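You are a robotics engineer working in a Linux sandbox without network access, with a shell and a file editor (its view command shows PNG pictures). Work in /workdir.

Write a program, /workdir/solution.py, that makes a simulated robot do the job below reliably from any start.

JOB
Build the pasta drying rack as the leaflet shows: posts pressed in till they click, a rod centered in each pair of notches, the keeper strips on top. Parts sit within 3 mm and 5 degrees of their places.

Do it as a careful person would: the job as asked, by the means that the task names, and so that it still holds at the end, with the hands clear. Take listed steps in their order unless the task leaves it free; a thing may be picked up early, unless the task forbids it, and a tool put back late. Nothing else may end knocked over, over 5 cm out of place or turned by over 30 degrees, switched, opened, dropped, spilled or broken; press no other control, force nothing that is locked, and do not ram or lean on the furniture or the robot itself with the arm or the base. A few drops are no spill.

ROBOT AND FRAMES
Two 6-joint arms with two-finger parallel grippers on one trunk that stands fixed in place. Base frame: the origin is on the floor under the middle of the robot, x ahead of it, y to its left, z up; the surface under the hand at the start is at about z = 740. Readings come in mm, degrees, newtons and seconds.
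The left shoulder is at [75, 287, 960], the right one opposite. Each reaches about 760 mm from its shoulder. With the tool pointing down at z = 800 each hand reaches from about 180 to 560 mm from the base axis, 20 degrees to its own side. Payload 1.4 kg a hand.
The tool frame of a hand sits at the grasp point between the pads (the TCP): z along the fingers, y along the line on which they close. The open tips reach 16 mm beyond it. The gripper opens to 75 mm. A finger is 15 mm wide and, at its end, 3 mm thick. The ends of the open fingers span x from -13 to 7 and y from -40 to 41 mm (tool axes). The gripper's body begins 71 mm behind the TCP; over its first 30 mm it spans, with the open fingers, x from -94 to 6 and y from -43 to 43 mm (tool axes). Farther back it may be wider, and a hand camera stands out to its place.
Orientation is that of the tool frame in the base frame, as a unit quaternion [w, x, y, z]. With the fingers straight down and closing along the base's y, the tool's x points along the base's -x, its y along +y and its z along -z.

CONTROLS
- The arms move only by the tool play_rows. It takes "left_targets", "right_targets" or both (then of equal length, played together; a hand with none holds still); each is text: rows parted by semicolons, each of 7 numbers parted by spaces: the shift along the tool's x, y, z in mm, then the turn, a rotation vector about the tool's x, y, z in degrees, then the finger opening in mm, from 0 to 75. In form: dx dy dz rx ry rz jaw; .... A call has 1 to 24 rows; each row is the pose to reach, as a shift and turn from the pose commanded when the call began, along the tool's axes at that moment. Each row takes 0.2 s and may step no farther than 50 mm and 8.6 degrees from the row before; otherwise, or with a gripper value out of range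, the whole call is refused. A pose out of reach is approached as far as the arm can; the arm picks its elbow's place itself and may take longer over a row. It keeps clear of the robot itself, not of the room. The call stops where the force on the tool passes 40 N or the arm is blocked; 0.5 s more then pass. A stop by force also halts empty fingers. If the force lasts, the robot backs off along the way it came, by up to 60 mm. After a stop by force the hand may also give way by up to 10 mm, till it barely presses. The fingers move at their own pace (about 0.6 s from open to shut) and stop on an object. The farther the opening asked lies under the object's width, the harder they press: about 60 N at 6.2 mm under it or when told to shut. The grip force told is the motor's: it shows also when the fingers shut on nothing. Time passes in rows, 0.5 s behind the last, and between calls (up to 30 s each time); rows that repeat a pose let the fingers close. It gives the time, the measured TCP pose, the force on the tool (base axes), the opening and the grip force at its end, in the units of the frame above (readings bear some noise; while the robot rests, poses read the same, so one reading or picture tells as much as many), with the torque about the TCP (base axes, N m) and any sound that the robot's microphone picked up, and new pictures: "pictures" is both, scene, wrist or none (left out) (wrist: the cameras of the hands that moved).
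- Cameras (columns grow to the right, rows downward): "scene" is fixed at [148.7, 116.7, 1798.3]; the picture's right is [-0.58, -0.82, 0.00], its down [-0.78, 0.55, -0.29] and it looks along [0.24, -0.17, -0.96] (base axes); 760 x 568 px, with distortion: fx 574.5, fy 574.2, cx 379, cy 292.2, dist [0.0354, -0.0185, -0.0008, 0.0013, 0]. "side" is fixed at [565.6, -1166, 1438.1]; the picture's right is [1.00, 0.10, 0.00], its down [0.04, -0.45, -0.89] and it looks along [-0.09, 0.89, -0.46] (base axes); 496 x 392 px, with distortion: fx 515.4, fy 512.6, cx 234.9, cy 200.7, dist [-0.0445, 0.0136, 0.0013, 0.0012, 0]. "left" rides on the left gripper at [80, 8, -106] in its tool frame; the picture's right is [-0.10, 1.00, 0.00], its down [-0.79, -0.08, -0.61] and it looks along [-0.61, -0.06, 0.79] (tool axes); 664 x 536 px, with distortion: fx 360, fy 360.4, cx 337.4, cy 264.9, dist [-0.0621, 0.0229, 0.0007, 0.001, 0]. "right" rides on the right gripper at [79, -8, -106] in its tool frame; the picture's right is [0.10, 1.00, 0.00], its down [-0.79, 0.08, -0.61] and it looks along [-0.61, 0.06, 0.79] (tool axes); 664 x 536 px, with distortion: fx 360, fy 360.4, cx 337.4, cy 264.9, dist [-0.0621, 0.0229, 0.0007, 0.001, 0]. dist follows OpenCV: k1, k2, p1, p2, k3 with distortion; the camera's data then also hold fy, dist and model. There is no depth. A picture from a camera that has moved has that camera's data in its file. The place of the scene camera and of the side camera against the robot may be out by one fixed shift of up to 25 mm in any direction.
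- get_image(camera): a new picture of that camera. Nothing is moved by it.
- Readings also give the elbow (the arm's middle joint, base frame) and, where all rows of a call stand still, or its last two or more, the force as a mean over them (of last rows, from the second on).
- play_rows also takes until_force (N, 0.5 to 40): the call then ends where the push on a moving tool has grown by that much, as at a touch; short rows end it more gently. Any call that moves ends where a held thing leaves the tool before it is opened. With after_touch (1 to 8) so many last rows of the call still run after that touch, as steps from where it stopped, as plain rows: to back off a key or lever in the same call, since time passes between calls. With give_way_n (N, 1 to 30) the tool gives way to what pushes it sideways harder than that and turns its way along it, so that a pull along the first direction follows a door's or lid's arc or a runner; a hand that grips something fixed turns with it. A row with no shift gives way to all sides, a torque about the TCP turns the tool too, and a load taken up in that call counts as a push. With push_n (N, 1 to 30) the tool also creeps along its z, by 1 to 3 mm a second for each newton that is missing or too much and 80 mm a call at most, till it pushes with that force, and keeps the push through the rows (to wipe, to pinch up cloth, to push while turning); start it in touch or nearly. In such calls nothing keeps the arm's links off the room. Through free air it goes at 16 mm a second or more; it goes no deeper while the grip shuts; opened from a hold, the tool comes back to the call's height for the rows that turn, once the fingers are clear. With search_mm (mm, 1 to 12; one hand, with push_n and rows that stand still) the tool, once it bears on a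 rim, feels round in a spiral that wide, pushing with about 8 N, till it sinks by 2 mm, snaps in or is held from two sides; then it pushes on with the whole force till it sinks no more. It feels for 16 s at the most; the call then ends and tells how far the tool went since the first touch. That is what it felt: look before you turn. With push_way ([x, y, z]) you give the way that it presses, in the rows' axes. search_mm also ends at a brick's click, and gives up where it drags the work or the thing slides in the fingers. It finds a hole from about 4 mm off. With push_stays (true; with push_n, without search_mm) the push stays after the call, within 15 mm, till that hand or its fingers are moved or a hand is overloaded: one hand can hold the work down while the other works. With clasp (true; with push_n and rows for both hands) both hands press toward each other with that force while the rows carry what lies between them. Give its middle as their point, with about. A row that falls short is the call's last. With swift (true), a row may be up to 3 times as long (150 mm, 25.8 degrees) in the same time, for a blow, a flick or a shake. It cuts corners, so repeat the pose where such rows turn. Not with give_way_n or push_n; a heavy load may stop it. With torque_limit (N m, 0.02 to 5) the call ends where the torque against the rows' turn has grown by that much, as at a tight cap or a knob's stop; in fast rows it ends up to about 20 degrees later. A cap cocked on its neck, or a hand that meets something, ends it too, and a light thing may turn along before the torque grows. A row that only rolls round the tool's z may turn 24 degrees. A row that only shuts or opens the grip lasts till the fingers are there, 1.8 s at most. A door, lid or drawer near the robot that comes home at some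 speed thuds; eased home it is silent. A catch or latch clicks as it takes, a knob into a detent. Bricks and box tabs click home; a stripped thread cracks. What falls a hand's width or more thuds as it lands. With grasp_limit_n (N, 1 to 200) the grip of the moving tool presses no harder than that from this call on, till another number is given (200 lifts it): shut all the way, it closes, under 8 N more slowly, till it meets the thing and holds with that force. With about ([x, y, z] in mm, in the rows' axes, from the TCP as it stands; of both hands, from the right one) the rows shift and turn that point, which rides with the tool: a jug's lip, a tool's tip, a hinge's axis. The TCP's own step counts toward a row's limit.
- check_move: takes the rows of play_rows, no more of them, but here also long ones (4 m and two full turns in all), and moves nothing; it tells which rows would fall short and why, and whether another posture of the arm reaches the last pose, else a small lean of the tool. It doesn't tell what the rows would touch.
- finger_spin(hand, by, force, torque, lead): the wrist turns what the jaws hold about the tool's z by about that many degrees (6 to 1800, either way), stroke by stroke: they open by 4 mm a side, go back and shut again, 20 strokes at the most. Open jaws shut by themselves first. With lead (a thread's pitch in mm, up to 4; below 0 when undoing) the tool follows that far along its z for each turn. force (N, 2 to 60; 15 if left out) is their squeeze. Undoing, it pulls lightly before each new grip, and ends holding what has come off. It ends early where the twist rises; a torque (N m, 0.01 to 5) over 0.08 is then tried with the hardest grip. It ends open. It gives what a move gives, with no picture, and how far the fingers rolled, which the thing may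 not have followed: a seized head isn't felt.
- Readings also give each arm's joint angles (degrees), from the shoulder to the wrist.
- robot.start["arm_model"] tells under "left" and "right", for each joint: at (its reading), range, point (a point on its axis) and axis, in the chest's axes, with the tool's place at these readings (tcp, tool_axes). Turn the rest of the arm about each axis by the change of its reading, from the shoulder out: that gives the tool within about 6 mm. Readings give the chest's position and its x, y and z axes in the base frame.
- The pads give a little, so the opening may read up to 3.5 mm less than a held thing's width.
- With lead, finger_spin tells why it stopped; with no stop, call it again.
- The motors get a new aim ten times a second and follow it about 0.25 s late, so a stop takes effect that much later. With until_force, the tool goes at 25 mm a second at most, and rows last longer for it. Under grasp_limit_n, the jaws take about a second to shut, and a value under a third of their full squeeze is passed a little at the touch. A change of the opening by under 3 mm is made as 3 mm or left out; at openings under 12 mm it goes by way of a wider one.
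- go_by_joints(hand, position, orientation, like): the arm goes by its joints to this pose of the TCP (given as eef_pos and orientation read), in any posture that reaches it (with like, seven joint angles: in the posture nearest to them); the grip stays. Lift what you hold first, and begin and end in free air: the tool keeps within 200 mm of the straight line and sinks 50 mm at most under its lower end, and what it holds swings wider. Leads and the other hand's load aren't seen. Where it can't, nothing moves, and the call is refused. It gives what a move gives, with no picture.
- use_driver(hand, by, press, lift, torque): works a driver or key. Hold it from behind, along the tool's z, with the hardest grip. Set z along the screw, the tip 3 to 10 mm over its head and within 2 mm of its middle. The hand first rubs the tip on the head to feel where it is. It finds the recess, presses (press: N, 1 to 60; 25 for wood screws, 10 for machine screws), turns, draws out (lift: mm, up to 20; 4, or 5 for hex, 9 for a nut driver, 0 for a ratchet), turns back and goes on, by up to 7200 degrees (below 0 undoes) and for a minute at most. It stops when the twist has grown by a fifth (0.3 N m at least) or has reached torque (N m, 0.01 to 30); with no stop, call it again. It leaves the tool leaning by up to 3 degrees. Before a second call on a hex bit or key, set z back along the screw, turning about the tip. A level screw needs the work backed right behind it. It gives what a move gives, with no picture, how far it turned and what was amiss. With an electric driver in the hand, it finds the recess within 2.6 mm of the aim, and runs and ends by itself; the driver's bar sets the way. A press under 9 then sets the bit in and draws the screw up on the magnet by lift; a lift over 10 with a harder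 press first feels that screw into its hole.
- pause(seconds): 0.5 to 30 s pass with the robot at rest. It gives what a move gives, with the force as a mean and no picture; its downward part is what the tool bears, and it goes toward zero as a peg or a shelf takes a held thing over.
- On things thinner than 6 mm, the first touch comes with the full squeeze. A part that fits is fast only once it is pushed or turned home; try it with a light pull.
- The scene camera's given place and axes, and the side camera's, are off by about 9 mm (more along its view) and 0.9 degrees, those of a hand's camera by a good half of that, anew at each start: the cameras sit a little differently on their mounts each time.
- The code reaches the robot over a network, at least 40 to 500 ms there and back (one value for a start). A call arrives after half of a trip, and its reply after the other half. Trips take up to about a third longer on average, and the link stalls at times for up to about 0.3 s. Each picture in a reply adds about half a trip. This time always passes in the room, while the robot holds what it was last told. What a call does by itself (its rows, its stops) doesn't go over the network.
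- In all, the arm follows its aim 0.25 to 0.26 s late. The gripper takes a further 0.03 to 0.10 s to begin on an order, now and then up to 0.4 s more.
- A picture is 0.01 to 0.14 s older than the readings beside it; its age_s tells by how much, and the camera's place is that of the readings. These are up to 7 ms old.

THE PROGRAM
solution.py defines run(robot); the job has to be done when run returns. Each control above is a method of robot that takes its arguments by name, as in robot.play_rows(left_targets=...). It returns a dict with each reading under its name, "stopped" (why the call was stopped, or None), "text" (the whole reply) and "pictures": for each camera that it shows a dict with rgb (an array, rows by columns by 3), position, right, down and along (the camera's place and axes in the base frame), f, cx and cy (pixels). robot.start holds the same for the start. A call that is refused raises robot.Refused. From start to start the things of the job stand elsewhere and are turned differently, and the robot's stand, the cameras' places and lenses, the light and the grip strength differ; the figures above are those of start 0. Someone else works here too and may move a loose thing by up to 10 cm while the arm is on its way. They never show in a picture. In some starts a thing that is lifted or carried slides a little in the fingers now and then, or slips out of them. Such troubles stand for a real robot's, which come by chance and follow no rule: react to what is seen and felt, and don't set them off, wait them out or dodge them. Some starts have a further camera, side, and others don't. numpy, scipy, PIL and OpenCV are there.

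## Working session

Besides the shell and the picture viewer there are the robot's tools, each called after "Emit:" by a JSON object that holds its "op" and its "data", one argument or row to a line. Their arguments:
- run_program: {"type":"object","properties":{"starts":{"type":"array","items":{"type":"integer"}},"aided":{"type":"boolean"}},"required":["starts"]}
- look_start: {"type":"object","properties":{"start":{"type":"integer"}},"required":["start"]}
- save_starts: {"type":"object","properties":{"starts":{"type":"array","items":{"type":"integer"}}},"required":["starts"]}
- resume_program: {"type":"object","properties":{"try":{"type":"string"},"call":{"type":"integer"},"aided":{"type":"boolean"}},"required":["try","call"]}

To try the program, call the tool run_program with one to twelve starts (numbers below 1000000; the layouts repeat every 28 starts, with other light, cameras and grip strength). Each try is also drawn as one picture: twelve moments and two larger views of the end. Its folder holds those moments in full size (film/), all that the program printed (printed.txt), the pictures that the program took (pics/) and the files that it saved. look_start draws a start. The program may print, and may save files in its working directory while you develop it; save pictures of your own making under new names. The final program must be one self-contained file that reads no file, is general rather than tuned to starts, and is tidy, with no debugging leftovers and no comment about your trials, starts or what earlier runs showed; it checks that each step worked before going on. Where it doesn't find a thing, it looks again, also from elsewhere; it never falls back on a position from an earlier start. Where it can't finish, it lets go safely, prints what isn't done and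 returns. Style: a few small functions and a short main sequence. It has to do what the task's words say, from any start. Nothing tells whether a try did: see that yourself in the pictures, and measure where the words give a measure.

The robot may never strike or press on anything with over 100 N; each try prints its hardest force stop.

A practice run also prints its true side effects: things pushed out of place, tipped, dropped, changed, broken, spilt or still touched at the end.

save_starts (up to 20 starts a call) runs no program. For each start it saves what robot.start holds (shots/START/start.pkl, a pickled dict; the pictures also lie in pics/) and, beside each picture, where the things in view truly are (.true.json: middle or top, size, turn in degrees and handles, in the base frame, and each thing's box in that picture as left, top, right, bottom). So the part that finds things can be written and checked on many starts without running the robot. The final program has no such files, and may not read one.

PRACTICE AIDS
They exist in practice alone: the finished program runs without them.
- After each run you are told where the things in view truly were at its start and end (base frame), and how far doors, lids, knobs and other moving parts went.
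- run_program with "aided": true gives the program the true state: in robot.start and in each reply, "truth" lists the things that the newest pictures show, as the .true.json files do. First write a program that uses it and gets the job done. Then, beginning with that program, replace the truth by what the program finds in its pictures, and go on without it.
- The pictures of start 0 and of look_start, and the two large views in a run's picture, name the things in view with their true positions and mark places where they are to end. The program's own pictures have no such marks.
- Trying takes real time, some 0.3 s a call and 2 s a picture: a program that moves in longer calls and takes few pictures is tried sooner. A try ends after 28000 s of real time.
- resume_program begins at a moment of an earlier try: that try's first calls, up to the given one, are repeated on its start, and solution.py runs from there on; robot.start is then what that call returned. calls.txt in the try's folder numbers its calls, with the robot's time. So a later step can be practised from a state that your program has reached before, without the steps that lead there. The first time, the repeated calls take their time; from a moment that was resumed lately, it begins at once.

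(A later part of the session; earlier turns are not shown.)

```bash
cd /workdir && for s in $(seq 160 171); do echo "== $s"; grep -v '\]   ' runs/028_start$s/dev.txt | cut -c1-200; grep -c 'push home' runs/028_start$s/dev.txt; done
```

```text
== 160
[48 134] fill post [160.  62.] right 2.7 [175.   0.   0.] [-0.64  0.   -0.77] t 133.6
[80 190] fill post [-160.   62.] right 1.0 [175.   0.   0.] [-0.87  0.   -0.5 ] t 190.3
[119 274] press right 14.0 33.24265125338011 [-0.94  0.   -0.34]
[138 320] press left 13.3 34.972014504305925 [-0.94 -0.34 -0.06]
[167 400] berth [471.    28.87] [350.    28.87] 88.30449710068865 88.30449710068865 2.591997181750035 22.14030231475942 [ 188. -589.  887.  608.]
[167 400] aside rail right 0.4 [ 449.98 -492.91  751.  ] 1.6 [-17.58   0.     8.95] [ 0.17  0.   -0.98]
[189 450] aside rail left 0.3 [476.41 354.07 775.09] 1.8 [17.58  0.    8.95] [-0.17  0.   -0.98]
[210 498] pull [(np.float64(3.7), array([50.,  0.,  0.]), array([-0.57, -0.41,  0.71])), (np.float64(5.4), array([110.,   0.,   0.]), array([-0.64,  0.72, -0.26]))]
[247 567] pulled [-0.21  0.46  0.18  0.05 -0.03  0.1 ]
[247 567] fill post [160. -62.] right 2.8 [175.   0.   0.] [-0.64  0.   -0.77] t 567.4
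[290 644] fill post [-160.  -62.] right 1.4 [175.   0.   0.] [-0.87  0.   -0.5 ] t 643.9
[331 744] press left 13.3 34.732033697427994 [-0.94 -0.34 -0.06]
[351 789] press right 13.8 33.421425048433754 [-0.94  0.   -0.34]
[365 814] fill rail [  0. -62.] left 3.1 [-8.28  0.    9.2 ] [-0.64  0.   -0.77] t 814.5
[395 869] fill rail [ 0. 62.] right 1.6 [9.35 0.   9.5 ] [ 0.57  0.   -0.82] t 869.3
[428 938] fill rod [-128.    0.] left 1.5 [-2.96  0.    6.34] [ 0.42  0.   -0.91] t 937.9
[458 993] fill rod [-96.   0.] left 1.3 [-2.39  0.    6.58] [ 0.34  0.   -0.94] t 992.9
[487 1047] fill rod [-64.   0.] left 1.2 [-2.39  0.    6.58] [ 0.34  0.   -0.94] t 1046.8
[518 1104] fill rod [-32.   0.] left 1.2 [-2.39  0.    6.58] [ 0.34  0.   -0.94] t 1104.3
[547 1157] fill rod [0. 0.] left 1.2 [-2.96  0.    6.34] [ 0.42  0.   -0.91] t 1156.9
[576 1210] fill rod [32.  0.] left 1.2 [-2.96  0.    6.34] [ 0.42  0.   -0.91] t 1209.5
[605 1263] fill rod [64.  0.] left 1.2 [-2.96  0.    6.34] [ 0.42  0.   -0.91] t 1263.1
[634 1315] fill rod [96.  0.] left 1.3 [-2.96  0.    6.34] [ 0.42  0.   -0.91] t 1314.8
[664 1368] fill rod [128.   0.] left 1.6 [-2.96  0.    6.34] [ 0.42  0.   -0.91] t 1367.8
[698 1432] fill strip [  0. -62.] right 2.7 [11.91  0.   14.2 ] [-0.64  0.   -0.77] t 1432.5
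[709 1455] fill: a move ended early: stopped in row 7 (right hand): the held thing left the tool; the commanded pose is now the measured one
[716 1478] fill strip [  0. -62.] right 2.7 [11.91  0.   14.2 ] [-0.64  0.   -0.77] t 1478.1
[745 1535] fill strip [ 0. 62.] right 1.7 [-10.15   0.    14.5 ] [ 0.57  0.   -0.82] t 1534.6
[782 1618] The rack is built.
0
== 161
[31 96] fill post [160.  62.] right 2.4 [175.   0.   0.] [-0.64  0.   -0.77] t 96.0
[61 152] fill post [-160.   62.] right 1.0 [175.   0.   0.] [-0.87  0.   -0.5 ] t 151.6
[104 246] press left 15.5 29.337218880711248 [-0.91 -0.42  0.07]
[127 302] press right 15.4 30.306141291576346 [-0.91  0.21 -0.37]
[141 332] berth [521.28 -17.38] [350.   -17.38] 90.44045147991608 90.44045147991608 2.8894459885979584 32.070331040534846 [ 233. -631.  929.  563.]
[141 332] aside rail left 0.4 [466.45 340.97 775.02] 1.7 [17.58  0.    8.95] [-0.17  0.   -0.98]
[162 375] aside rail left 0.5 [495.76 278.34 775.02] 1.6 [18.5   0.    9.33] [-0.26  0.   -0.97]
[184 423] pull [(np.float64(5.1), array([70.,  0.,  0.]), array([-0.57, -0.53,  0.63])), (np.float64(6.4), array([110.,   0.,   0.]), array([-0.5 ,  0.66, -0.56]))]
[223 495] pulled [ 0.2  -0.26  0.3  -0.01  0.01  0.09]
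[223 495] fill post [160. -62.] right 1.8 [175.   0.   0.] [-0.71  0.   -0.71] t 494.8
[256 551] fill post [-160.  -62.] right 1.2 [175.   0.   0.] [-0.87  0.   -0.5 ] t 551.1
[297 643] press left 13.9 32.89236041825647 [-0.94 -0.34 -0.06]
[318 688] press right 13.5 34.06450980763064 [-0.94  0.   -0.34]
[332 713] fill rail [  0. -62.] left 3.6 [-8.28  0.    9.2 ] [-0.64  0.   -0.77] t 713.3
[362 764] fill rail [ 0. 62.] left 1.7 [-9.35  0.    9.5 ] [-0.57  0.   -0.82] t 764.4
[396 830] fill rod [-128.    0.] left 1.9 [2.39 0.   6.58] [-0.34  0.   -0.94] t 830.3
[437 897] fill rod [-96.   0.] left 1.7 [1.81 0.   6.76] [-0.26  0.   -0.97] t 897.0
[467 952] fill rod [-64.   0.] left 1.5 [2.96 0.   6.34] [-0.42  0.   -0.91] t 951.8
[497 1006] fill rod [-32.   0.] left 1.3 [2.39 0.   6.58] [-0.34  0.   -0.94] t 1005.9
[534 1067] fill rod [0. 0.] left 1.3 [2.39 0.   6.58] [-0.34  0.   -0.94] t 1066.7
[563 1117] fill rod [32.  0.] left 1.2 [2.39 0.   6.58] [-0.34  0.   -0.94] t 1117.4
[593 1169] fill rod [64.  0.] left 1.3 [2.39 0.   6.58] [-0.34  0.   -0.94] t 1169.2
[622 1217] fill rod [96.  0.] left 1.3 [2.96 0.   6.34] [-0.42  0.   -0.91] t 1217.1
[651 1266] fill rod [128.   0.] left 1.6 [2.96 0.   6.34] [-0.42  0.   -0.91] t 1265.5
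[685 1325] fill strip [  0. -62.] right 3.2 [-11.91   0.    14.2 ] [ 0.64  0.   -0.77] t 1324.9
[714 1372] fill strip [ 0. 62.] right 1.7 [-10.15   0.    14.5 ] [ 0.57  0.   -0.82] t 1371.9
[750 1445] The rack is built.
0
== 162
[30 94] fill post [160.  62.] left 4.7 [175.   0.   0.] [-0.42  0.   -0.91] t 94.2
[59 150] fill post [-160.   62.] right 1.1 [175.   0.   0.] [-0.87  0.   -0.5 ] t 150.0
[95 222] press right 16.5 27.626134842412057 [-0.91  0.14 -0.4 ]
[115 267] press left 12.8 36.20440776645613 [-0.94  0.17 -0.3 ]
[129 297] berth [481.19 137.62] [350.   137.62] 89.36743757930834 89.36743757930834 2.441564239703505 24.018605917847726 [ 242. -487.  938.  707.]
[129 297] aside rail right 0.6 [ 479.29 -411.53  751.  ] 1.9 [-19.48   0.     9.57] [ 0.34  0.   -0.94]
[151 347] aside rail left 0.4 [425.59 521.32 775.03] 2.9 [17.58  0.    8.95] [-0.17  0.   -0.98]
[172 391] pull [(np.float64(3.5), array([50.,  0.,  0.]), array([-0.57, -0.53, -0.63])), (np.float64(4.2), array([50.,  0.,  0.]), array([-0.5 ,  0.66, -0.56]))]
[207 453] pulled [-0.24 -0.87 -0.02 -0.02 -0.01  0.86]
[207 453] fill post [160. -62.] right 4.8 [175.   0.   0.] [-0.34  0.   -0.94] t 452.9
[238 512] fill post [-160.  -62.] right 2.3 [175.   0.   0.] [-0.64  0.   -0.77] t 512.0
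[294 621] press right 16.4 27.97966135518082 [-0.91  0.   -0.42]
[315 664] press left 12.6 37.24674966666897 [-0.94 -0.32 -0.12]
[331 693] fill rail [  0. -62.] left 4.5 [-8.28  0.    9.2 ] [-0.64  0.   -0.77] t 693.4
[360 744] fill rail [ 0. 62.] right 2.3 [8.28 0.   9.2 ] [ 0.64  0.   -0.77] t 743.5
[389 802] push home [1.6 4.9] [1.2 1.9] [-1.4 -2.2 -1.5]
[399 820] fill rod [-128.    0.] left 1.1 [-2.39  0.    6.58] [ 0.34  0.   -0.94] t 820.2
[430 874] fill rod [-96.   0.] left 1.1 [-2.96  0.    6.34] [ 0.42  0.   -0.91] t 874.1
[460 933] fill rod [-64.   0.] left 1.0 [-2.96  0.    6.34] [ 0.42  0.   -0.91] t 932.8
[490 987] fill rod [-32.   0.] left 1.1 [-2.96  0.    6.34] [ 0.42  0.   -0.91] t 986.7
[532 1058] fill rod [0. 0.] left 1.1 [-2.96  0.    6.34] [ 0.42  0.   -0.91] t 1058.0
[561 1110] fill rod [32.  0.] left 1.1 [-2.96  0.    6.34] [ 0.42  0.   -0.91] t 1109.9
[603 1177] fill rod [64.  0.] left 1.2 [-2.96  0.    6.34] [ 0.42  0.   -0.91] t 1176.8
[634 1231] fill rod [96.  0.] left 1.2 [-2.96  0.    6.34] [ 0.42  0.   -0.91] t 1230.7
[676 1301] fill rod [128.   0.] left 1.4 [-3.5   0.    6.06] [ 0.5   0.   -0.87] t 1301.3
[712 1369] fill strip [  0. -62.] right 4.8 [63.77  0.   13.77] [-0.71  0.   -0.71] t 1369.1
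[750 1434] fill strip [ 0. 62.] right 2.0 [-11.91   0.    14.2 ] [ 0.64  0.   -0.77] t 1434.2
[787 1517] The rack is built.
1
== 163
[31 93] fill post [160.  62.] left 2.7 [175.   0.   0.] [-0.64  0.   -0.77] t 92.6
[68 152] fill post [-160.   62.] right 1.0 [175.   0.   0.] [-0.87  0.   -0.5 ] t 152.4
[110 240] press left 12.2 38.35996791417266 [-0.94  0.17 -0.3 ]
[130 283] press right 15.8 29.093906688612652 [-0.91 -0.21 -0.37]
[145 309] berth [462.08 139.27] [350.   159.27] 89.55756304894908 89.55756304894908 3.5443985085679217 21.865346943645452 [ 185. -436.  884.  764.]
[145 309] aside rail right 0.7 [ 564.93 -375.71  751.  ] 1.9 [-19.48   0.     9.57] [ 0.34  0.   -0.94]
[168 355] aside rail left 0.4 [394.95 515.58 775.04] 3.2 [16.74  0.    8.44] [-0.09  0.   -1.  ]
[189 401] pull [(np.float64(3.6), array([50.,  0.,  0.]), array([-0.57, -0.53, -0.63])), (np.float64(4.1), array([50.,  0.,  0.]), array([-0.5 ,  0.66, -0.56]))]
[225 461] pulled [-0.37 -1.31  0.07 -0.02 -0.05  0.19]
[225 461] fill post [160. -62.] left 4.6 [175.   0.   0.] [-0.42  0.   -0.91] t 461.0
[255 513] fill post [-160.  -62.] right 1.8 [175.   0.   0.] [-0.71  0.   -0.71] t 512.6
[309 612] press left 12.7 36.77798832007118 [-0.94  0.22 -0.26]
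[329 654] press right 16.5 27.601417773333246 [-0.91 -0.14 -0.4 ]
[343 678] fill rail [  0. -62.] left 5.1 [-40.28   0.     9.2 ] [-0.64  0.   -0.77] t 678.2
[373 726] fill rail [ 0. 62.] right 2.6 [8.28 0.   9.2 ] [ 0.64  0.   -0.77] t 725.5
[408 792] fill rod [-128.    0.] left 1.1 [-2.39  0.    6.58] [ 0.34  0.   -0.94] t 791.9
[438 843] fill rod [-96.   0.] left 1.1 [-1.81  0.    6.76] [ 0.26  0.   -0.97] t 843.2
[467 894] fill rod [-64.   0.] left 1.1 [9.04 0.   6.34] [ 0.42  0.   -0.91] t 893.6
[496 944] fill rod [-32.   0.] left 1.1 [-2.96  0.    6.34] [ 0.42  0.   -0.91] t 944.0
[526 993] fill rod [0. 0.] left 1.1 [-2.96  0.    6.34] [ 0.42  0.   -0.91] t 993.4
[556 1046] fill rod [32.  0.] left 1.2 [-2.96  0.    6.34] [ 0.42  0.   -0.91] t 1045.7
[597 1107] fill rod [64.  0.] left 1.3 [9.61 0.   6.58] [ 0.34  0.   -0.94] t 1106.7
[626 1156] fill rod [96.  0.] left 1.5 [9.61 0.   6.58] [ 0.34  0.   -0.94] t 1156.0
[655 1206] fill rod [128.   0.] left 1.5 [21.61  0.    6.58] [ 0.34  0.   -0.94] t 1206.4
[688 1264] fill strip [  0. -62.] right 5.4 [63.77  0.   13.77] [-0.71  0.   -0.71] t 1263.5
[718 1312] fill strip [ 0. 62.] right 2.8 [11.91  0.   14.2 ] [-0.64  0.   -0.77] t 1311.8
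[733 1352] fill: a move ended early: stopped in row 10 (right hand): the held thing left the tool; the commanded pose is now the measured one
[738 1366] fill strip [ 0. 62.] right 2.0 [11.91  0.   14.2 ] [-0.64  0.   -0.77] t 1365.6
[772 1436] The rack is built.
0
== 164
[30 87] fill post [160.  62.] left 2.8 [175.   0.   0.] [-0.64  0.   -0.77] t 87.1
[58 123] fill post [-160.   62.] right 1.1 [175.   0.   0.] [-0.87  0.   -0.5 ] t 123.2
[96 183] press right 17.2 26.666461687720993 [-0.91 -0.14 -0.4 ]
[116 217] press left 11.4 42.062533188559954 [-0.94  0.17 -0.3 ]
[130 239] berth [450.1  166.76] [350.   176.76] 100.25535894027355 90.2553603498576 3.048972354406353 20.41379985758707 [ 170. -424.  881.  767.]
[130 239] aside rail right 0.7 [ 537.71 -359.62  751.  ] 2.4 [-19.48   0.     9.57] [ 0.34  0.   -0.94]
[152 284] aside rail left 0.7 [427.64 423.84 774.99] 4.2 [-15.26   0.     8.44] [-0.09  0.   -1.  ]
[175 333] pull [(np.float64(4.1), array([50.,  0.,  0.]), array([-0.57,  0.77,  0.28])), (np.float64(4.1), array([50.,  0.,  0.]), array([-0.5 ,  0.75, -0.43]))]
[211 386] pulled [-0.14 -1.9  -0.02 -0.02 -0.05 -0.15]
[211 386] fill post [160. -62.] right 6.6 [175.   0.   0.] [-0.17  0.   -0.98] t 385.5
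[254 458] fill post [-160.  -62.] right 1.2 [175.   0.   0.] [-0.82  0.   -0.57] t 458.3
[296 534] press left 13.4 35.17367734762662 [-0.94 -0.22 -0.26]
[314 564] press left 16.6 27.63144196049241 [-0.91 -0.37 -0.21]
[327 582] fill rail [  0. -62.] right 6.8 [-89.79   0.     8.21] [ 0.77  0.   -0.64] t 581.5
[356 624] fill rail [ 0. 62.] left 4.2 [-40.28   0.     9.2 ] [-0.64  0.   -0.77] t 623.5
[368 647] fill: a move ended early: stopped in row 6 (left hand): the held thing left the tool; the commanded pose is now the measured one
[374 664] aside rail left 176.5 [597.52 642.29 757.5 ] 0.0 [-11.3   -0.   -17.53] [-0.26  0.    0.97]
[394 716] fill: a rail has moved on being put down
[399 728] aside rail left 5.7 [425.29 564.56 775.01] 4.2 [56.77  0.    8.77] [-0.71  0.   -0.71]
[410 762] fill: a move ended early: stopped in row 7 (left hand): the held thing left the tool; the commanded pose is now the measured one
[415 775] aside rail left 6.3 [425.23 564.55 775.01] 4.2 [56.77  0.    8.77] [-0.71  0.   -0.71]
[435 825] fill rail [ 0. 62.] left 4.2 [-40.28   0.     9.2 ] [-0.64  0.   -0.77] t 825.1
[470 887] fill rod [-128.    0.] left 1.1 [-2.96  0.    6.34] [ 0.42  0.   -0.91] t 886.6
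[502 934] fill rod [-96.   0.] left 1.2 [-2.96  0.    6.34] [ 0.42  0.   -0.91] t 934.5
[531 978] fill rod [-64.   0.] left 1.1 [-2.96  0.    6.34] [ 0.42  0.   -0.91] t 978.2
[560 1020] fill rod [-32.   0.] left 1.1 [-2.96  0.    6.34] [ 0.42  0.   -0.91] t 1019.6
[590 1061] fill rod [0. 0.] left 1.2 [9.04 0.   6.34] [ 0.42  0.   -0.91] t 1061.4
[619 1107] fill rod [32.  0.] left 1.2 [-2.96  0.    6.34] [ 0.42  0.   -0.91] t 1106.8
[660 1161] fill rod [64.  0.] left 1.5 [-3.5   0.    6.06] [ 0.5   0.   -0.87] t 1160.8
[689 1200] fill rod [96.  0.] left 1.6 [21.61  0.    6.58] [ 0.34  0.   -0.94] t 1199.8
[718 1242] fill rod [128.   0.] left 1.6 [21.61  0.    6.58] [ 0.34  0.   -0.94] t 1242.0
[751 1293] fill strip [  0. -62.] left 7.9 [38.09  0.   14.2 ] [ 0.64  0.   -0.77] t 1292.6
[782 1354] fill strip [ 0. 62.] right 3.1 [-11.91   0.    14.2 ] [ 0.64  0.   -0.77] t 1353.7
[819 1424] The rack is built.
0
== 165
[29 78] fill post [160.  62.] left 3.7 [175.   0.   0.] [-0.5   0.   -0.87] t 78.2
[64 134] fill post [-160.   62.] right 1.1 [175.   0.   0.] [-0.87  0.   -0.5 ] t 134.1
[103 202] press left 12.1 38.69393762975513 [-0.94 -0.17 -0.3 ]
[120 228] press right 16.7 27.682003533836543 [-0.91 -0.14 -0.4 ]
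[134 250] berth [467.27 157.81] [350.   157.81] 95.91911369312758 90.91911424244013 2.7691692906480765 22.386274069577464 [ 191. -442.  896.  755.]
[134 250] aside rail left 1.0 [241.17 546.38 751.  ] 3.6 [-16.74   0.     8.44] [ 0.09  0.   -1.  ]
[157 297] aside rail left 0.6 [466.63 459.97 775.07] 3.1 [-14.42   0.     8.95] [-0.17  0.   -0.98]
[168 322] bring_base_near: a move ended early: stopped in row 6 (left hand): the held thing left the tool; the commanded pose is now the measured one
[176 364] berth [469.04 157.89] [350.   157.89] 95.93835819144837 90.93835895100506 2.7696042434135753 22.744320495929816 [ 191. -442.  896.  755.]
[176 364] aside rail left 0.4 [466.46 459.7  775.07] 3.2 [17.58  0.    8.95] [-0.17  0.   -0.98]
[196 396] aside rail left 0.8 [471.68 529.71 775.07] 3.1 [17.58  0.    8.95] [-0.17  0.   -0.98]
[217 435] pull [(np.float64(3.6), array([50.,  0.,  0.]), array([-0.57, -0.81,  0.14])), (np.float64(4.2), array([50.,  0.,  0.]), array([-0.5 ,  0.75, -0.43]))]
[252 486] pulled [-1.1  -1.31  0.13 -0.02  0.   -0.18]
[252 486] fill post [160. -62.] right 5.2 [175.   0.   0.] [-0.26  0.   -0.97] t 485.7
[289 543] fill post [-160.  -62.] right 2.1 [175.   0.   0.] [-0.71  0.   -0.71] t 542.6
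[360 663] press left 12.9 36.16805515624786 [-0.94 -0.26 -0.22]
[378 701] press right 16.7 27.410143107249304 [-0.91  0.07 -0.42]
[393 723] fill rail [  0. -62.] left 5.1 [-40.28   0.     9.2 ] [-0.64  0.   -0.77] t 722.6
[423 768] fill rail [ 0. 62.] left 3.1 [-8.28  0.    9.2 ] [-0.64  0.   -0.77] t 767.5
[456 820] fill rod [-128.    0.] left 1.1 [-2.39  0.    6.58] [ 0.34  0.   -0.94] t 819.5
< truncated lines 180-183 >
...fill rod [0. 0.] left 1.0 [-2.96  0.    6.34] [ 0.42  0.   -0.91] t 1028.7
[627 1072] fill rod [32.  0.] left 1.1 [-2.96  0.    6.34] [ 0.42  0.   -0.91] t 1071.6
[656 1113] fill rod [64.  0.] left 1.2 [-2.96  0.    6.34] [ 0.42  0.   -0.91] t 1113.2
[686 1156] fill rod [96.  0.] left 1.5 [-3.5   0.    6.06] [ 0.5   0.   -0.87] t 1155.7
[717 1200] fill rod [128.   0.] left 1.7 [-3.5   0.    6.06] [ 0.5   0.   -0.87] t 1199.7
[750 1257] fill strip [  0. -62.] left 6.5 [14.85  0.   14.5 ] [ 0.57  0.   -0.82] t 1256.9
[781 1318] fill strip [ 0. 62.] right 2.8 [11.91  0.   14.2 ] [-0.64  0.   -0.77] t 1317.7
[832 1418] The rack is built.
0
== 166
[32 89] fill post [160.  62.] right 2.9 [175.   0.   0.] [-0.57  0.   -0.82] t 89.4
[85 166] fill post [-160.   62.] right 1.0 [175.   0.   0.] [-0.87  0.   -0.5 ] t 165.5
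[126 246] press left 14.0 32.89933762886844 [-0.94 -0.32 -0.12]
[147 285] press right 15.8 29.00565151969034 [-0.91  0.21 -0.37]
[160 309] berth [503.37  46.87] [350.    66.87] 93.51543771354017 88.5154379842811 3.4405319827326886 29.913769278088953 [ 245. -547.  944.  650.]
[160 309] aside rail right 0.6 [ 480.81 -484.08  751.  ] 1.6 [-18.5    0.     9.33] [ 0.26  0.   -0.97]
[181 348] aside rail left 0.3 [439.51 405.56 775.06] 2.1 [17.58  0.    8.95] [-0.17  0.   -0.98]
[202 385] pull [(np.float64(3.9), array([50.,  0.,  0.]), array([-0.57, -0.53,  0.63])), (np.float64(6.1), array([110.,   0.,   0.]), array([-0.5 ,  0.75, -0.43]))]
[240 446] pulled [-0.71  0.3   0.15 -0.03  0.02  0.06]
[240 446] fill post [160. -62.] left 3.0 [175.   0.   0.] [-0.57  0.   -0.82] t 446.1
[274 509] fill post [-160.  -62.] right 1.1 [175.   0.   0.] [-0.87  0.   -0.5 ] t 509.2
[310 568] press right 15.0 30.45262054799359 [-0.91  0.21 -0.37]
[329 608] press left 13.3 34.807243974414945 [-0.94  0.12 -0.32]
[342 629] fill rail [  0. -62.] right 3.7 [-56.77   0.     8.77] [ 0.71  0.   -0.71] t 628.8
[371 674] fill rail [ 0. 62.] left 2.0 [-9.35  0.    9.5 ] [-0.57  0.   -0.82] t 673.8
[406 730] fill rod [-128.    0.] left 1.3 [-2.39  0.    6.58] [ 0.34  0.   -0.94] t 730.1
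[435 772] fill rod [-96.   0.] left 1.1 [-2.39  0.    6.58] [ 0.34  0.   -0.94] t 772.3
[466 818] fill rod [-64.   0.] left 1.1 [-2.39  0.    6.58] [ 0.34  0.   -0.94] t 818.5
[496 865] fill rod [-32.   0.] left 1.1 [-2.96  0.    6.34] [ 0.42  0.   -0.91] t 865.0
[525 908] fill rod [0. 0.] left 1.0 [-2.96  0.    6.34] [ 0.42  0.   -0.91] t 908.3
[555 953] fill rod [32.  0.] left 1.1 [-2.96  0.    6.34] [ 0.42  0.   -0.91] t 952.8
[585 997] fill rod [64.  0.] left 1.1 [-2.96  0.    6.34] [ 0.42  0.   -0.91] t 997.2
[615 1038] fill rod [96.  0.] left 1.1 [-2.96  0.    6.34] [ 0.42  0.   -0.91] t 1038.4
[658 1097] fill rod [128.   0.] left 1.3 [-2.96  0.    6.34] [ 0.42  0.   -0.91] t 1097.2
[691 1146] fill strip [  0. -62.] right 3.6 [-36.91   0.    14.2 ] [ 0.64  0.   -0.77] t 1145.6
[721 1188] fill strip [ 0. 62.] right 1.5 [10.15  0.   14.5 ] [-0.57  0.   -0.82] t 1187.5
[757 1252] The rack is built.
0
== 167
[30 78] fill post [160.  62.] right 2.6 [175.   0.   0.] [-0.64  0.   -0.77] t 78.2
[59 124] fill post [-160.   62.] right 1.0 [175.   0.   0.] [-0.87  0.   -0.5 ] t 124.5
[98 190] press right 14.4 31.786055380549577 [-0.91  0.21 -0.37]
[120 230] press left 13.9 33.2685312999161 [-0.94 -0.32 -0.12]
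[133 255] berth [477.4   27.16] [350.    27.16] 88.43178931585777 88.43178931585777 2.5902352208454937 23.475044393256088 [ 236.   -586.    932.    607.97]
[133 255] aside rail left 0.3 [448.19 430.91 775.04] 1.8 [17.58  0.    8.95] [-0.17  0.   -0.98]
[154 294] aside rail left 0.3 [447.22 360.26 775.02] 1.8 [17.58  0.    8.95] [-0.17  0.   -0.98]
[176 338] pull [(np.float64(3.6), array([50.,  0.,  0.]), array([-0.57, -0.53,  0.63])), (np.float64(5.2), array([50.,  0.,  0.]), array([-0.57,  0.71, -0.41]))]
[211 388] pulled [ 0.26  0.3   0.22  0.03 -0.04  0.16]
[211 388] fill post [160. -62.] right 2.6 [175.   0.   0.] [-0.64  0.   -0.77] t 388.1
[240 429] fill post [-160.  -62.] right 2.0 [175.   0.   0.] [-0.71  0.   -0.71] t 429.2
[288 513] press left 13.8 33.597849535204254 [-0.94 -0.32 -0.12]
[308 551] press right 14.3 32.094511864415516 [-0.91  0.14 -0.4 ]
[321 572] fill rail [  0. -62.] left 3.6 [-8.28  0.    9.2 ] [-0.64  0.   -0.77] t 572.4
[350 612] fill rail [ 0. 62.] left 1.8 [-9.35  0.    9.5 ] [-0.57  0.   -0.82] t 612.3
[385 668] fill rod [-128.    0.] left 1.8 [-1.81  0.    6.76] [ 0.26  0.   -0.97] t 668.3
[415 711] fill rod [-96.   0.] left 1.7 [-2.39  0.    6.58] [ 0.34  0.   -0.94] t 710.9
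[457 770] fill rod [-64.   0.] left 1.5 [-2.39  0.    6.58] [ 0.34  0.   -0.94] t 770.5
[488 816] fill rod [-32.   0.] left 1.4 [-1.81  0.    6.76] [ 0.26  0.   -0.97] t 816.5
[517 859] fill rod [0. 0.] left 1.4 [-1.81  0.    6.76] [ 0.26  0.   -0.97] t 859.3
[547 904] fill rod [32.  0.] left 1.4 [-1.81  0.    6.76] [ 0.26  0.   -0.97] t 904.2
[577 947] fill rod [64.  0.] left 1.5 [-2.39  0.    6.58] [ 0.34  0.   -0.94] t 947.0
[607 990] fill rod [96.  0.] left 1.5 [-2.39  0.    6.58] [ 0.34  0.   -0.94] t 989.8
[636 1032] fill rod [128.   0.] left 1.8 [-2.39  0.    6.58] [ 0.34  0.   -0.94] t 1031.7
[671 1084] fill strip [  0. -62.] right 3.4 [-11.91   0.    14.2 ] [ 0.64  0.   -0.77] t 1083.5
[702 1129] fill strip [ 0. 62.] right 1.6 [-10.15   0.    14.5 ] [ 0.57  0.   -0.82] t 1129.4
[739 1196] The rack is built.
0
== 168
[29 98] fill post [160.  62.] right 1.9 [175.   0.   0.] [-0.71  0.   -0.71] t 97.7
[58 155] fill post [-160.   62.] right 1.1 [175.   0.   0.] [-0.87  0.   -0.5 ] t 155.2
[100 256] press left 13.4 34.53104786075305 [-0.94 -0.34 -0.06]
[119 300] press right 12.1 38.34440262546194 [-0.94  0.   -0.34]
[133 328] berth [446.97 -18.55] [350.    -8.55] 84.38107890669737 89.3810786333234 2.998941919896233 18.757218608463447 [ 194. -598.  893.  596.]
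[133 328] aside rail left 0.3 [440.94 395.8  775.06] 1.7 [17.58  0.    8.95] [-0.17  0.   -0.98]
[155 378] aside rail left 0.3 [429.32 488.85 751.  ] 1.7 [17.58  0.    8.95] [-0.17  0.   -0.98]
[177 431] pull [(np.float64(3.8), array([50.,  0.,  0.]), array([-0.57, -0.41,  0.71])), (np.float64(5.0), array([50.,  0.,  0.]), array([-0.57,  0.81, -0.14]))]
[213 503] pulled [ 0.38  0.62  0.07 -0.05 -0.07 -0.02]
[213 503] fill post [160. -62.] right 2.0 [175.   0.   0.] [-0.71  0.   -0.71] t 503.0
[250 571] fill post [-160.  -62.] right 1.2 [175.   0.   0.] [-0.87  0.   -0.5 ] t 570.8
[291 669] press left 13.8 33.27178754873082 [-0.94 -0.32 -0.12]
[310 715] press right 13.5 34.17490540335485 [-0.94  0.   -0.34]
[325 743] fill rail [  0. -62.] left 3.2 [-8.28  0.    9.2 ] [-0.64  0.   -0.77] t 743.0
[355 798] fill rail [ 0. 62.] left 1.7 [-9.35  0.    9.5 ] [-0.57  0.   -0.82] t 798.0
[388 864] fill rod [-128.    0.] left 2.0 [-1.81  0.    6.76] [ 0.26  0.   -0.97] t 864.4
[431 943] fill rod [-96.   0.] left 1.8 [-1.81  0.    6.76] [ 0.26  0.   -0.97] t 943.0
[460 1000] fill rod [-64.   0.] left 1.6 [-2.39  0.    6.58] [ 0.34  0.   -0.94] t 999.7
[491 1060] fill rod [-32.   0.] left 1.5 [-1.81  0.    6.76] [ 0.26  0.   -0.97] t 1059.7
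[520 1117] fill rod [0. 0.] left 1.4 [-1.81  0.    6.76] [ 0.26  0.   -0.97] t 1116.6
[549 1174] fill rod [32.  0.] left 1.4 [-1.81  0.    6.76] [ 0.26  0.   -0.97] t 1173.7
[590 1246] fill rod [64.  0.] left 1.5 [-1.81  0.    6.76] [ 0.26  0.   -0.97] t 1245.8
[621 1308] fill rod [96.  0.] left 1.5 [-2.39  0.    6.58] [ 0.34  0.   -0.94] t 1307.8
[650 1361] fill rod [128.   0.] left 1.6 [-2.39  0.    6.58] [ 0.34  0.   -0.94] t 1360.9
[687 1432] fill strip [  0. -62.] right 2.7 [-11.91   0.    14.2 ] [ 0.64  0.   -0.77] t 1432.2
[719 1491] fill strip [ 0. 62.] right 1.8 [-8.46  0.   14.66] [ 0.5   0.   -0.87] t 1490.7
[756 1580] The rack is built.
0
== 169
[30 92] fill post [160.  62.] right 2.8 [175.   0.   0.] [-0.64  0.   -0.77] t 91.8
[59 143] fill post [-160.   62.] right 1.0 [175.   0.   0.] [-0.87  0.   -0.5 ] t 143.4
[101 235] press left 11.6 41.72840833472049 [-0.94 -0.34  0.  ]
[122 282] press right 13.7 33.55087517525098 [-0.94  0.   -0.34]
[133 304] berth [429.97  62.42] [350.    62.42] 91.00129250892577 91.00129250892577 2.7437879178209816 14.068407851385693 [ 173. -538.  875.  662.]
[133 304] aside rail left 0.3 [349.99 507.65 775.04] 2.0 [16.74  0.    8.44] [-0.09  0.   -1.  ]
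[154 351] aside rail right 0.7 [ 556.12 -453.57  751.  ] 1.7 [-19.48   0.     9.57] [ 0.34  0.   -0.94]
[177 404] pull [(np.float64(3.6), array([50.,  0.,  0.]), array([-0.57, -0.53,  0.63])), (np.float64(4.2), array([50.,  0.,  0.]), array([-0.57,  0.81, -0.14]))]
[209 460] pulled [ 0.03 -1.31  0.15 -0.02 -0.02  0.36]
[209 460] fill post [160. -62.] right 3.9 [175.   0.   0.] [-0.57  0.   -0.82] t 460.2
[240 519] fill post [-160.  -62.] right 1.7 [175.   0.   0.] [-0.87  0.   -0.5 ] t 519.1
[281 613] press left 13.0 36.01507848770154 [-0.94 -0.34 -0.06]
[302 658] press right 15.3 29.630729015196895 [-0.91  0.21 -0.37]
[318 689] fill rail [  0. -62.] left 3.3 [-8.28  0.    9.2 ] [-0.64  0.   -0.77] t 688.9
[349 741] fill rail [ 0. 62.] right 1.8 [8.28 0.   9.2 ] [ 0.64  0.   -0.77] t 740.8
[383 806] fill rod [-128.    0.] left 1.5 [-2.39  0.    6.58] [ 0.34  0.   -0.94] t 805.6
[413 861] fill rod [-96.   0.] left 1.3 [-2.39  0.    6.58] [ 0.34  0.   -0.94] t 861.0
[443 916] fill rod [-64.   0.] left 1.2 [-2.39  0.    6.58] [ 0.34  0.   -0.94] t 915.5
[473 971] fill rod [-32.   0.] left 1.2 [-2.39  0.    6.58] [ 0.34  0.   -0.94] t 971.1
[502 1023] fill rod [0. 0.] left 1.3 [-2.39  0.    6.58] [ 0.34  0.   -0.94] t 1022.8
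[531 1075] fill rod [32.  0.] left 1.3 [-2.96  0.    6.34] [ 0.42  0.   -0.91] t 1074.6
[560 1125] fill rod [64.  0.] left 1.3 [-2.96  0.    6.34] [ 0.42  0.   -0.91] t 1125.3
[590 1179] fill rod [96.  0.] left 1.4 [-2.96  0.    6.34] [ 0.42  0.   -0.91] t 1178.9
[619 1231] fill rod [128.   0.] left 1.7 [9.61 0.   6.58] [ 0.34  0.   -0.94] t 1230.6
[652 1292] fill strip [  0. -62.] right 5.2 [63.77  0.   13.77] [-0.71  0.   -0.71] t 1292.0
[682 1347] fill strip [ 0. 62.] right 1.9 [-10.15   0.    14.5 ] [ 0.57  0.   -0.82] t 1346.9
[719 1433] The rack is built.
0
== 170
[31 88] fill post [160.  62.] left 3.4 [175.   0.   0.] [-0.5   0.   -0.87] t 87.6
[137 250] fill post [-160.   62.] right 1.2 [175.   0.   0.] [-0.82  0.   -0.57] t 249.8
[178 327] press right 18.2 25.175669701368346 [-0.91 -0.07 -0.42]
[199 375] press left 14.0 32.81255004374078 [-0.94 -0.17 -0.3 ]
[212 402] berth [524.24 114.65] [350.   114.65] 96.87535860597873 91.875360206102 2.6647447623739358 33.64806381617827 [ 245. -496.  941.  698.]
[212 402] aside rail right 0.5 [ 479.32 -433.34  751.  ] 1.9 [-18.5    0.     9.33] [ 0.26  0.   -0.97]
[234 450] aside rail left 0.3 [443.96 411.97 775.06] 2.3 [17.58  0.    8.95] [-0.17  0.   -0.98]
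[255 493] pull [(np.float64(3.6), array([50.,  0.,  0.]), array([-0.57, -0.81,  0.14])), (np.float64(4.6), array([50.,  0.,  0.]), array([-0.5 ,  0.75, -0.43]))]
[294 561] pulled [ 0.05 -0.83  0.12 -0.01 -0.04 -0.3 ]
[294 561] fill post [160. -62.] right 4.2 [175.   0.   0.] [-0.42  0.   -0.91] t 561.1
[343 667] fill post [-160.  -62.] right 1.1 [175.   0.   0.] [-0.87  0.   -0.5 ] t 666.7
[385 758] press left 12.8 36.262080856493306 [-0.94 -0.32 -0.12]
[406 804] press right 15.9 28.632443940518428 [-0.91  0.14 -0.4 ]
[420 828] fill rail [  0. -62.] left 4.0 [-8.28  0.    9.2 ] [-0.64  0.   -0.77] t 828.5
[448 874] fill rail [ 0. 62.] right 2.0 [8.28 0.   9.2 ] [ 0.64  0.   -0.77] t 874.0
[475 929] push home [1.3 8.8] [0.5 1. ] [ 1.1 -1.  -1.5]
[484 944] fill rod [-128.    0.] left 1.1 [-2.39  0.    6.58] [ 0.34  0.   -0.94] t 943.5
[514 994] fill rod [-96.   0.] left 1.1 [-2.39  0.    6.58] [ 0.34  0.   -0.94] t 993.9
[555 1057] fill rod [-64.   0.] left 1.0 [-2.96  0.    6.34] [ 0.42  0.   -0.91] t 1057.4
[585 1110] fill rod [-32.   0.] left 1.0 [-2.96  0.    6.34] [ 0.42  0.   -0.91] t 1109.9
[614 1159] fill rod [0. 0.] left 1.0 [-2.96  0.    6.34] [ 0.42  0.   -0.91] t 1159.3
[643 1207] fill rod [32.  0.] left 1.0 [-2.96  0.    6.34] [ 0.42  0.   -0.91] t 1207.1
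[672 1256] fill rod [64.  0.] left 1.1 [-2.96  0.    6.34] [ 0.42  0.   -0.91] t 1256.0
[702 1306] fill rod [96.  0.] left 1.2 [-2.96  0.    6.34] [ 0.42  0.   -0.91] t 1305.5
[731 1352] fill rod [128.   0.] left 1.5 [-3.5   0.    6.06] [ 0.5   0.   -0.87] t 1352.0
[770 1423] fill rod [-96.   0.] left 1.5 [-3.5   0.    6.06] [ 0.5   0.   -0.87] t 1423.3
[801 1468] fill strip [  0. -62.] right 4.6 [-63.77   0.    13.77] [ 0.71  0.   -0.71] t 1467.9
[831 1520] fill strip [ 0. 62.] right 1.8 [-11.91   0.    14.2 ] [ 0.64  0.   -0.77] t 1519.7
[870 1605] The rack is built.
1
== 171
[31 87] fill post [160.  62.] right 3.8 [175.   0.   0.] [-0.5   0.   -0.87] t 87.2
[61 138] fill post [-160.   62.] right 1.3 [175.   0.   0.] [-0.82  0.   -0.57] t 137.8
[100 205] press right 17.8 25.909348516413008 [-0.91  0.   -0.42]
[123 249] press left 14.6 31.52459693744785 [-0.91 -0.42  0.07]
[138 277] berth [540.22  59.14] [380.    59.14] 95.81690654858771 90.81690669296695 5.921832188086174 36.772683647593055 [ 281. -544.  980.  650.]
[138 277] aside rail left 0.4 [475.47 377.44 775.04] 2.0 [17.58  0.    8.95] [-0.17  0.   -0.98]
[161 322] aside rail left 0.4 [477.69 446.91 775.03] 2.0 [17.58  0.    8.95] [-0.17  0.   -0.98]
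[182 360] pull [(np.float64(3.8), array([50.,  0.,  0.]), array([-0.57, -0.53,  0.63])), (np.float64(4.3), array([50.,  0.,  0.]), array([-0.5 ,  0.75, -0.43]))]
[220 416] pulled [-1.2   0.51  0.1  -0.01 -0.    0.35]
[220 416] fill post [160. -62.] right 3.4 [175.   0.   0.] [-0.5   0.   -0.87] t 415.7
[252 462] fill post [-160.  -62.] right 3.3 [175.   0.   0.] [-0.5   0.   -0.87] t 462.0
[300 545] press right 16.0 28.318346839244093 [-0.91  0.   -0.42]
[322 586] press left 13.8 33.690862117071525 [-0.94 -0.32 -0.12]
[335 608] fill rail [  0. -62.] left 4.0 [-8.28  0.    9.2 ] [-0.64  0.   -0.77] t 607.8
[363 648] fill rail [ 0. 62.] left 2.0 [-9.35  0.    9.5 ] [-0.57  0.   -0.82] t 647.9
[397 702] fill rod [-128.    0.] left 1.4 [-2.96  0.    6.34] [ 0.42  0.   -0.91] t 702.2
[427 748] fill rod [-96.   0.] left 1.3 [-2.39  0.    6.58] [ 0.34  0.   -0.94] t 748.4
[471 811] fill rod [-64.   0.] left 1.2 [-2.39  0.    6.58] [ 0.34  0.   -0.94] t 811.2
[500 856] fill rod [-32.   0.] left 1.2 [-2.39  0.    6.58] [ 0.34  0.   -0.94] t 856.3
[529 902] fill rod [0. 0.] left 1.2 [-2.96  0.    6.34] [ 0.42  0.   -0.91] t 901.5
[560 948] fill rod [32.  0.] left 1.2 [-2.96  0.    6.34] [ 0.42  0.   -0.91] t 947.5
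[589 992] fill rod [64.  0.] left 1.2 [-2.96  0.    6.34] [ 0.42  0.   -0.91] t 991.5
[618 1034] fill rod [96.  0.] left 1.3 [-2.96  0.    6.34] [ 0.42  0.   -0.91] t 1033.9
[647 1076] fill rod [128.   0.] left 1.6 [-2.96  0.    6.34] [ 0.42  0.   -0.91] t 1075.5
[680 1126] fill strip [  0. -62.] right 6.2 [63.77  0.   13.77] [-0.71  0.   -0.71] t 1126.0
[709 1169] fill strip [ 0. 62.] right 1.8 [-11.91   0.    14.2 ] [ 0.64  0.   -0.77] t 1169.3
[746 1240] The rack is built.
0
```

```bash
cd /workdir && grep -h 'push home' runs/028_start*/dev.txt | cut -c1-220; ls runs/028_start160; cat src/h_skills.py
```

```text
[389 802] push home [1.6 4.9] [1.2 1.9] [-1.4 -2.2 -1.5]
[475 929] push home [1.3 8.8] [0.5 1. ] [ 1.1 -1.  -1.5]
calls.txt
dev.txt
film
film.png
log.pkl
pics
printed.txt
solution.py


# ---------------------------------------------------------------- picking and placing

# For each kind of part, in its own axes: how far above its seat it begins to go in, the points that do, the points to
# watch meanwhile, and how it may lie in its seat.
Fit = namedtuple('Fit', 'entry ends sights looseness')
HOLES = [(-SPAN, 0, 0), (SPAN, 0, 0)]
FITS = {'post': Fit(TENON, [(-TENON, 0, 0)], [(2, 0, 0), (30, 0, 0), (90, 0, 0)], (1.5, .2, .2, 0, 1, 1)),
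        'rail': Fit(PIN, HOLES, [(-SPAN, 0, 40), (SPAN, 0, 40), (0, 0, 40)], (.5, .5, .5, .5, .1, .1)),
        'rod': Fit(12, [(-GAUGE, 0, 0), (GAUGE, 0, 0)], [(-110, 0, 8), (110, 0, 8)], (2, .4, .4, 0, .2, .2)),
        'strip': Fit(PIN - 22, HOLES, [(-SPAN, 0, 22), (SPAN, 0, 22), (0, 0, 22)], (.5, .5, .5, .5, .1, .1))}
HOVER = 25                                  # a part is brought to this far above its entry


def tool_for(arm, goal):
    """The pose of the tool that brings what it holds to the goal."""
    return goal @ inv(arm.held.local)


def misfit(part, T):
    """How far the part's ends are from where they would be in this pose: to the side, and in height."""
    ends = FITS[part.kind].ends
    miss = min((apply(part.pose(), ends) - apply(T, ends[::way]) for way in (1, -1)), key=norm)
    return norm(miss[:, :2], axis=1).max(), miss[:, 2].max()


def sits(world, part, seat):
    T = world.base.pose() @ seat
    aside, height = misfit(part, T)
    upright = part.kind == 'rod' or part.pose()[2, :3] @ T[2, :3] > .997
    print('  sits', part.kind, round(aside, 2), round(height, 2), upright)  # DEV
    covered = any(strip.seat is not None for strip in world.of_kind('strip'))
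    play = 4.5 if part.kind != 'rod' else 3 if covered else 2.2     # all but the rods are located by their holes
    proud = 5 if part.kind == 'post' and not part.clicked else 2.2
    return part.known and upright and aside < play and abs(height) < proud


def threaded(world, part):
    """Whether it is a rail that is well down on two pins. Lifted from there, it may bind and take the rack along."""
    misfits = [misfit(part, world.base.pose() @ seat) for seat in SEATS['rail']]
    return part.kind == 'rail' and any(aside < 14 and height < PIN - 6 for aside, height in misfits)


def grasp(world, plan):
    arm, part = plan.arm, plan.part

    def tool(back):
        return part.pose() @ plan.spin @ plan.hold @ shifted(0, 0, -back)

    if arm.held:
        raise Trouble(f'the {arm.name} hand is not free')
    width, arm.opening = jaws_for(part.kind, plan.hold)
    part.setbacks += 1
    world.travel(arm, arm.posture(tool(BACK_OFF[part.kind])))
    if not confirm(world, part, (arm.name, 'scene'), [5, 5, 5, 2, 2, 2]):
        part.lose()
        raise Trouble(f'a {part.kind} is not where it was')
    for back in (28, 18, 0):
        world.aim(arm, tool(back))
    if norm(offset(tool(0), arm.pose())[:3]) > 2:
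        world.aim(arm, tool(0))
    print('  grasp miss', offset(tool(0), arm.pose()))  # DEV
    if norm(offset(tool(0), arm.pose())[1:3]) < 5:
        world.jaws(arm, 0)
    print('  shut', offset(tool(0), arm.pose()), arm.width)  # DEV
    if not -4.5 < arm.width - width < 2:
        let_go(world, arm, part)
        part.blur([3, 3, 3, 2, 2, 2])
        raise Trouble(f'missed a {part.kind}')
    part.setbacks -= 1


def pick(world, plan):
    arm, part = plan.arm, plan.part
    grasp(world, plan)
    meant = arm.pose() @ inv(plan.hold)
    miss, across = offset(meant, part.pose() @ plan.spin), np.abs(plan.hold[:3, 1])
    part.put(meant @ pose(miss[:3] * (1 - across), miss[3:] * across), np.r_[1 - .7 * across, 0, 0, 0], arm)
    part.blur(np.r_[0, 0, 0, .3 + .2 * across], inv(part.local)[:3, 3])
    arm.held, part.seat, part.fallen = part, None, False
    if not threaded(world, part):
        world.glide(arm, raised(arm.pose(), LIFT), 70)
    inspect(world, arm, .2, (arm.name, 'scene'))


def let_go(world, arm, part):
    arm.held = None
    arm.start_afresh()
    world.jaws(arm, jaws_for(part.kind, inv(part.pose()) @ arm.pose())[1])
    world.glide(arm, arm.pose() @ shifted(0, 0, -BACK_OFF[part.kind]), 70)


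def inspect(world, arm, share, cameras=None):
    """See how the part lies in the hand, allowing for that share of a slide."""
    part = arm.held
    grip = inv(part.local)[:3, 3]
    if part.kind == 'post' and arm.width < 15 and grip[0] < BARREL:     # it has slid till the fingers hold its pin
        part.local, share = part.local @ shifted(grip[0] - BARREL - PIN / 2, 0, 0), 2
        grip = inv(part.local)[:3, 3]
    across = np.abs(part.local[1, :3]) > .7
    slide = np.r_[np.where(across, .3, (6, 4, 4)), np.where(across, 3, .3)]
    part.blur(np.maximum(share * slide, [slide[0] / 3, 0, 0, 0, 0, 0]), grip)
    shown = confirm(world, part, cameras or (world.other(arm).name, arm.name, 'scene'), slide, grip)
    print('  in hand', inv(part.local)[:3, 3], inv(part.local)[:3, 2], arm.width)  # DEV
    if not world.base.known:
        raise Trouble('the base has moved')
    return shown


def push_home(world, arm):
    """Bear down on a rail that sticks on its pins."""
    goal = min(alike('rail', world.base.pose() @ SEATS['rail']), key=lambda T: norm(offset(T, arm.held.pose())))
    before = misfit(arm.held, goal)  # DEV
    world.follow({arm: [arm.posture(tool_for(arm, goal))] * 8}, [0, 3, 6, 9, 11, 11, 5, 0])
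    print('push home', np.round(before, 1), np.round(misfit(arm.held, goal), 1), arm.force)  # DEV


def insert(world, arm, goal):
    """Lower the part into its seat; the goal is given in the base's axes."""
    part, entry = arm.held, FITS[arm.held.kind].entry

    def place(height=0):
        return shifted(*aside, height) @ world.base.pose() @ goal

    def lower(height, speed):
        world.glide(arm, shifted(0, 0, height - (part.pose() - place())[2, 3]) @ arm.pose(), speed)
        print('  down', height, np.round(misfit(part, place()), 2), arm.force)  # DEV
        return misfit(part, place())[1] < max(height, 0) + 5.5

    def is_in():
        T = world.base.pose() @ goal
        print('  in', np.round(misfit(part, T), 2), (inv(world.base.pose()) @ part.pose() - goal)[:3, 3])  # DEV
        centered = part.kind != 'rod' or abs(offset(T, part.pose())[0]) < 1.4 + attempt / 8
        return centered and max(misfit(part, T)) < {'post': 5, 'rod': 3}.get(part.kind, 4)

    aside = np.zeros(2)
    if not threaded(world, part):
        world.travel(arm, arm.posture(tool_for(arm, place(entry + HOVER))))
    for attempt in range(10):
        if attempt % 3 == 2:
            watch(world, world.other(arm), apply(place(), FITS[part.kind].sights), anew=40)
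        world.base.blur(NUDGE * (3 if attempt else .5))
        inspect(world, arm, .5 if attempt else .15)
        if threaded(world, part):
            return push_home(world, arm)
        aside = RANDOM.normal(0, .2 * attempt, 2) * (part.kind != 'rod')
        for height in (15, *(9, 4) * 4):
            world.aim(arm, tool_for(arm, place(entry + height)), apply(part.local, FITS[part.kind].ends))
            off = misfit(part, place())[0]
            if height == 4 and off < 1.3 or height == 9 and off > 6:
                break
        print('  over', np.round(misfit(part, place()), 2), offset(place(), part.pose())[3:])  # DEV
        if off < 3 and lower(entry - 9, 25) and lower(-1.5, 35) and inspect(world, arm, .1) and is_in():
            return
        if not threaded(world, part):
            lower(entry + 18, 60)
    raise Trouble(f'a {part.kind} does not go in')


def install(world, plan, seat):
    """Carry the part to its seat, with the other hand looking on, and see that it sits."""
    arm, part, eye = plan.arm, plan.part, world.other(plan.arm)
    goal = inv(world.base.pose()) @ plan.goal
    watch(world, eye, apply(world.base.pose() @ seat, FITS[part.kind].sights), plan)
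    if not arm.held:
        pick(world, plan)
    insert(world, arm, goal)
    along = offset(world.base.pose() @ goal, part.pose())[0] * (part.kind in ROUND)
    part.put(world.base.pose() @ goal @ shifted(along, 0, 0), FITS[part.kind].looseness, world.base)
    let_go(world, arm, part)
    if not confirm(world, part, (eye.name, arm.name, 'scene'), [5, 5, 5, 0, 3, 3]):
        part.lose()
    if not sits(world, part, seat):
        raise Trouble(f'a {part.kind} does not sit right')
    part.seat = seat


def press(world, post):
    """Take the post from above and press it in, harder and harder, till it clicks."""
    if post.clicked:
        return
    plans = [plan_grip(world, arm, post, (178, 170), post.pose(), True) for arm in world.arms.values()]
    if not any(plans):
        raise Trouble('no way to press a post')
    plan = min(filter(None, plans), key=lambda plan: plan.cost)
    arm, eye = plan.arm, world.other(plan.arm)
    watch(world, eye, apply(post.pose(), FITS['post'].sights), plan)
    grasp(world, plan)
    clicks, posture = world.clicks, arm.joints
    print('press', arm.name, round(plan.cost, 1), utmost(posture), plan.hold[:3, 2])  # DEV
    try:
        for force in np.linspace(0, min(38, 1.2 * utmost(posture)), 7)[1:]:
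            world.follow({arm: [posture] * 3}, [force - 3, force, force])
            print('  press', force, arm.force, world.clicks, (arm.pose() - arm.shoulder.local @ link_poses(posture)[6])[:3, 3])  # DEV
            if world.clicks > clicks:
                break
        world.follow({arm: [posture] * 3}, [force / 2, 0, 0])
    finally:
        post.clicked = world.clicks > sum(other.clicked for other in world.of_kind('post'))
        post.put(post.pose() @ shifted(offset(post.local, post.seat)[0] * post.clicked, 0, 0), (.5, .2, .2, 0, .5, .5), world.base)
        world.base.blur(NUDGE)
        let_go(world, arm, post)
    confirm(world, post, (eye.name, arm.name, 'scene'), [3, 1, 1, 0, 1, 1])
    print('  pressed', offset(world.base.pose() @ post.seat, post.pose()))  # DEV
    if not post.clicked:
        raise Trouble('a post does not click')


def lay_down(world, plan):
    arm, part, tipped = plan.arm, plan.part, plan.part.roll()
    if world.clearance(arm, plan.postures, [], cargo=False).min() < 25:
        world.travel(world.other(arm), world.other(arm).rest)
    if not arm.held:
        pick(world, plan)
    world.travel(arm, arm.posture(tool_for(arm, shifted(0, 0, 30) @ plan.goal)))
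    inspect(world, arm, .2, (arm.name, 'scene'))
    world.aim(arm, tool_for(arm, shifted(0, 0, 12) @ plan.goal))
    world.glide(arm, tool_for(arm, shifted(0, 0, -2) @ plan.goal), 30)
    miss = offset(plan.goal, part.pose())
    part.put(plan.goal @ pose(miss[:3] * [1, 1, 0], miss[3:] * Z), [1.5, 1.5, .5, .3, .2, .5])
    let_go(world, arm, part)
    if tipped or not confirm(world, part, (arm.name, 'scene'), [5, 5, 2, 1, 1, 3]):
        part.lose()
        raise Trouble(f'a {part.kind} has moved on being put down')
```

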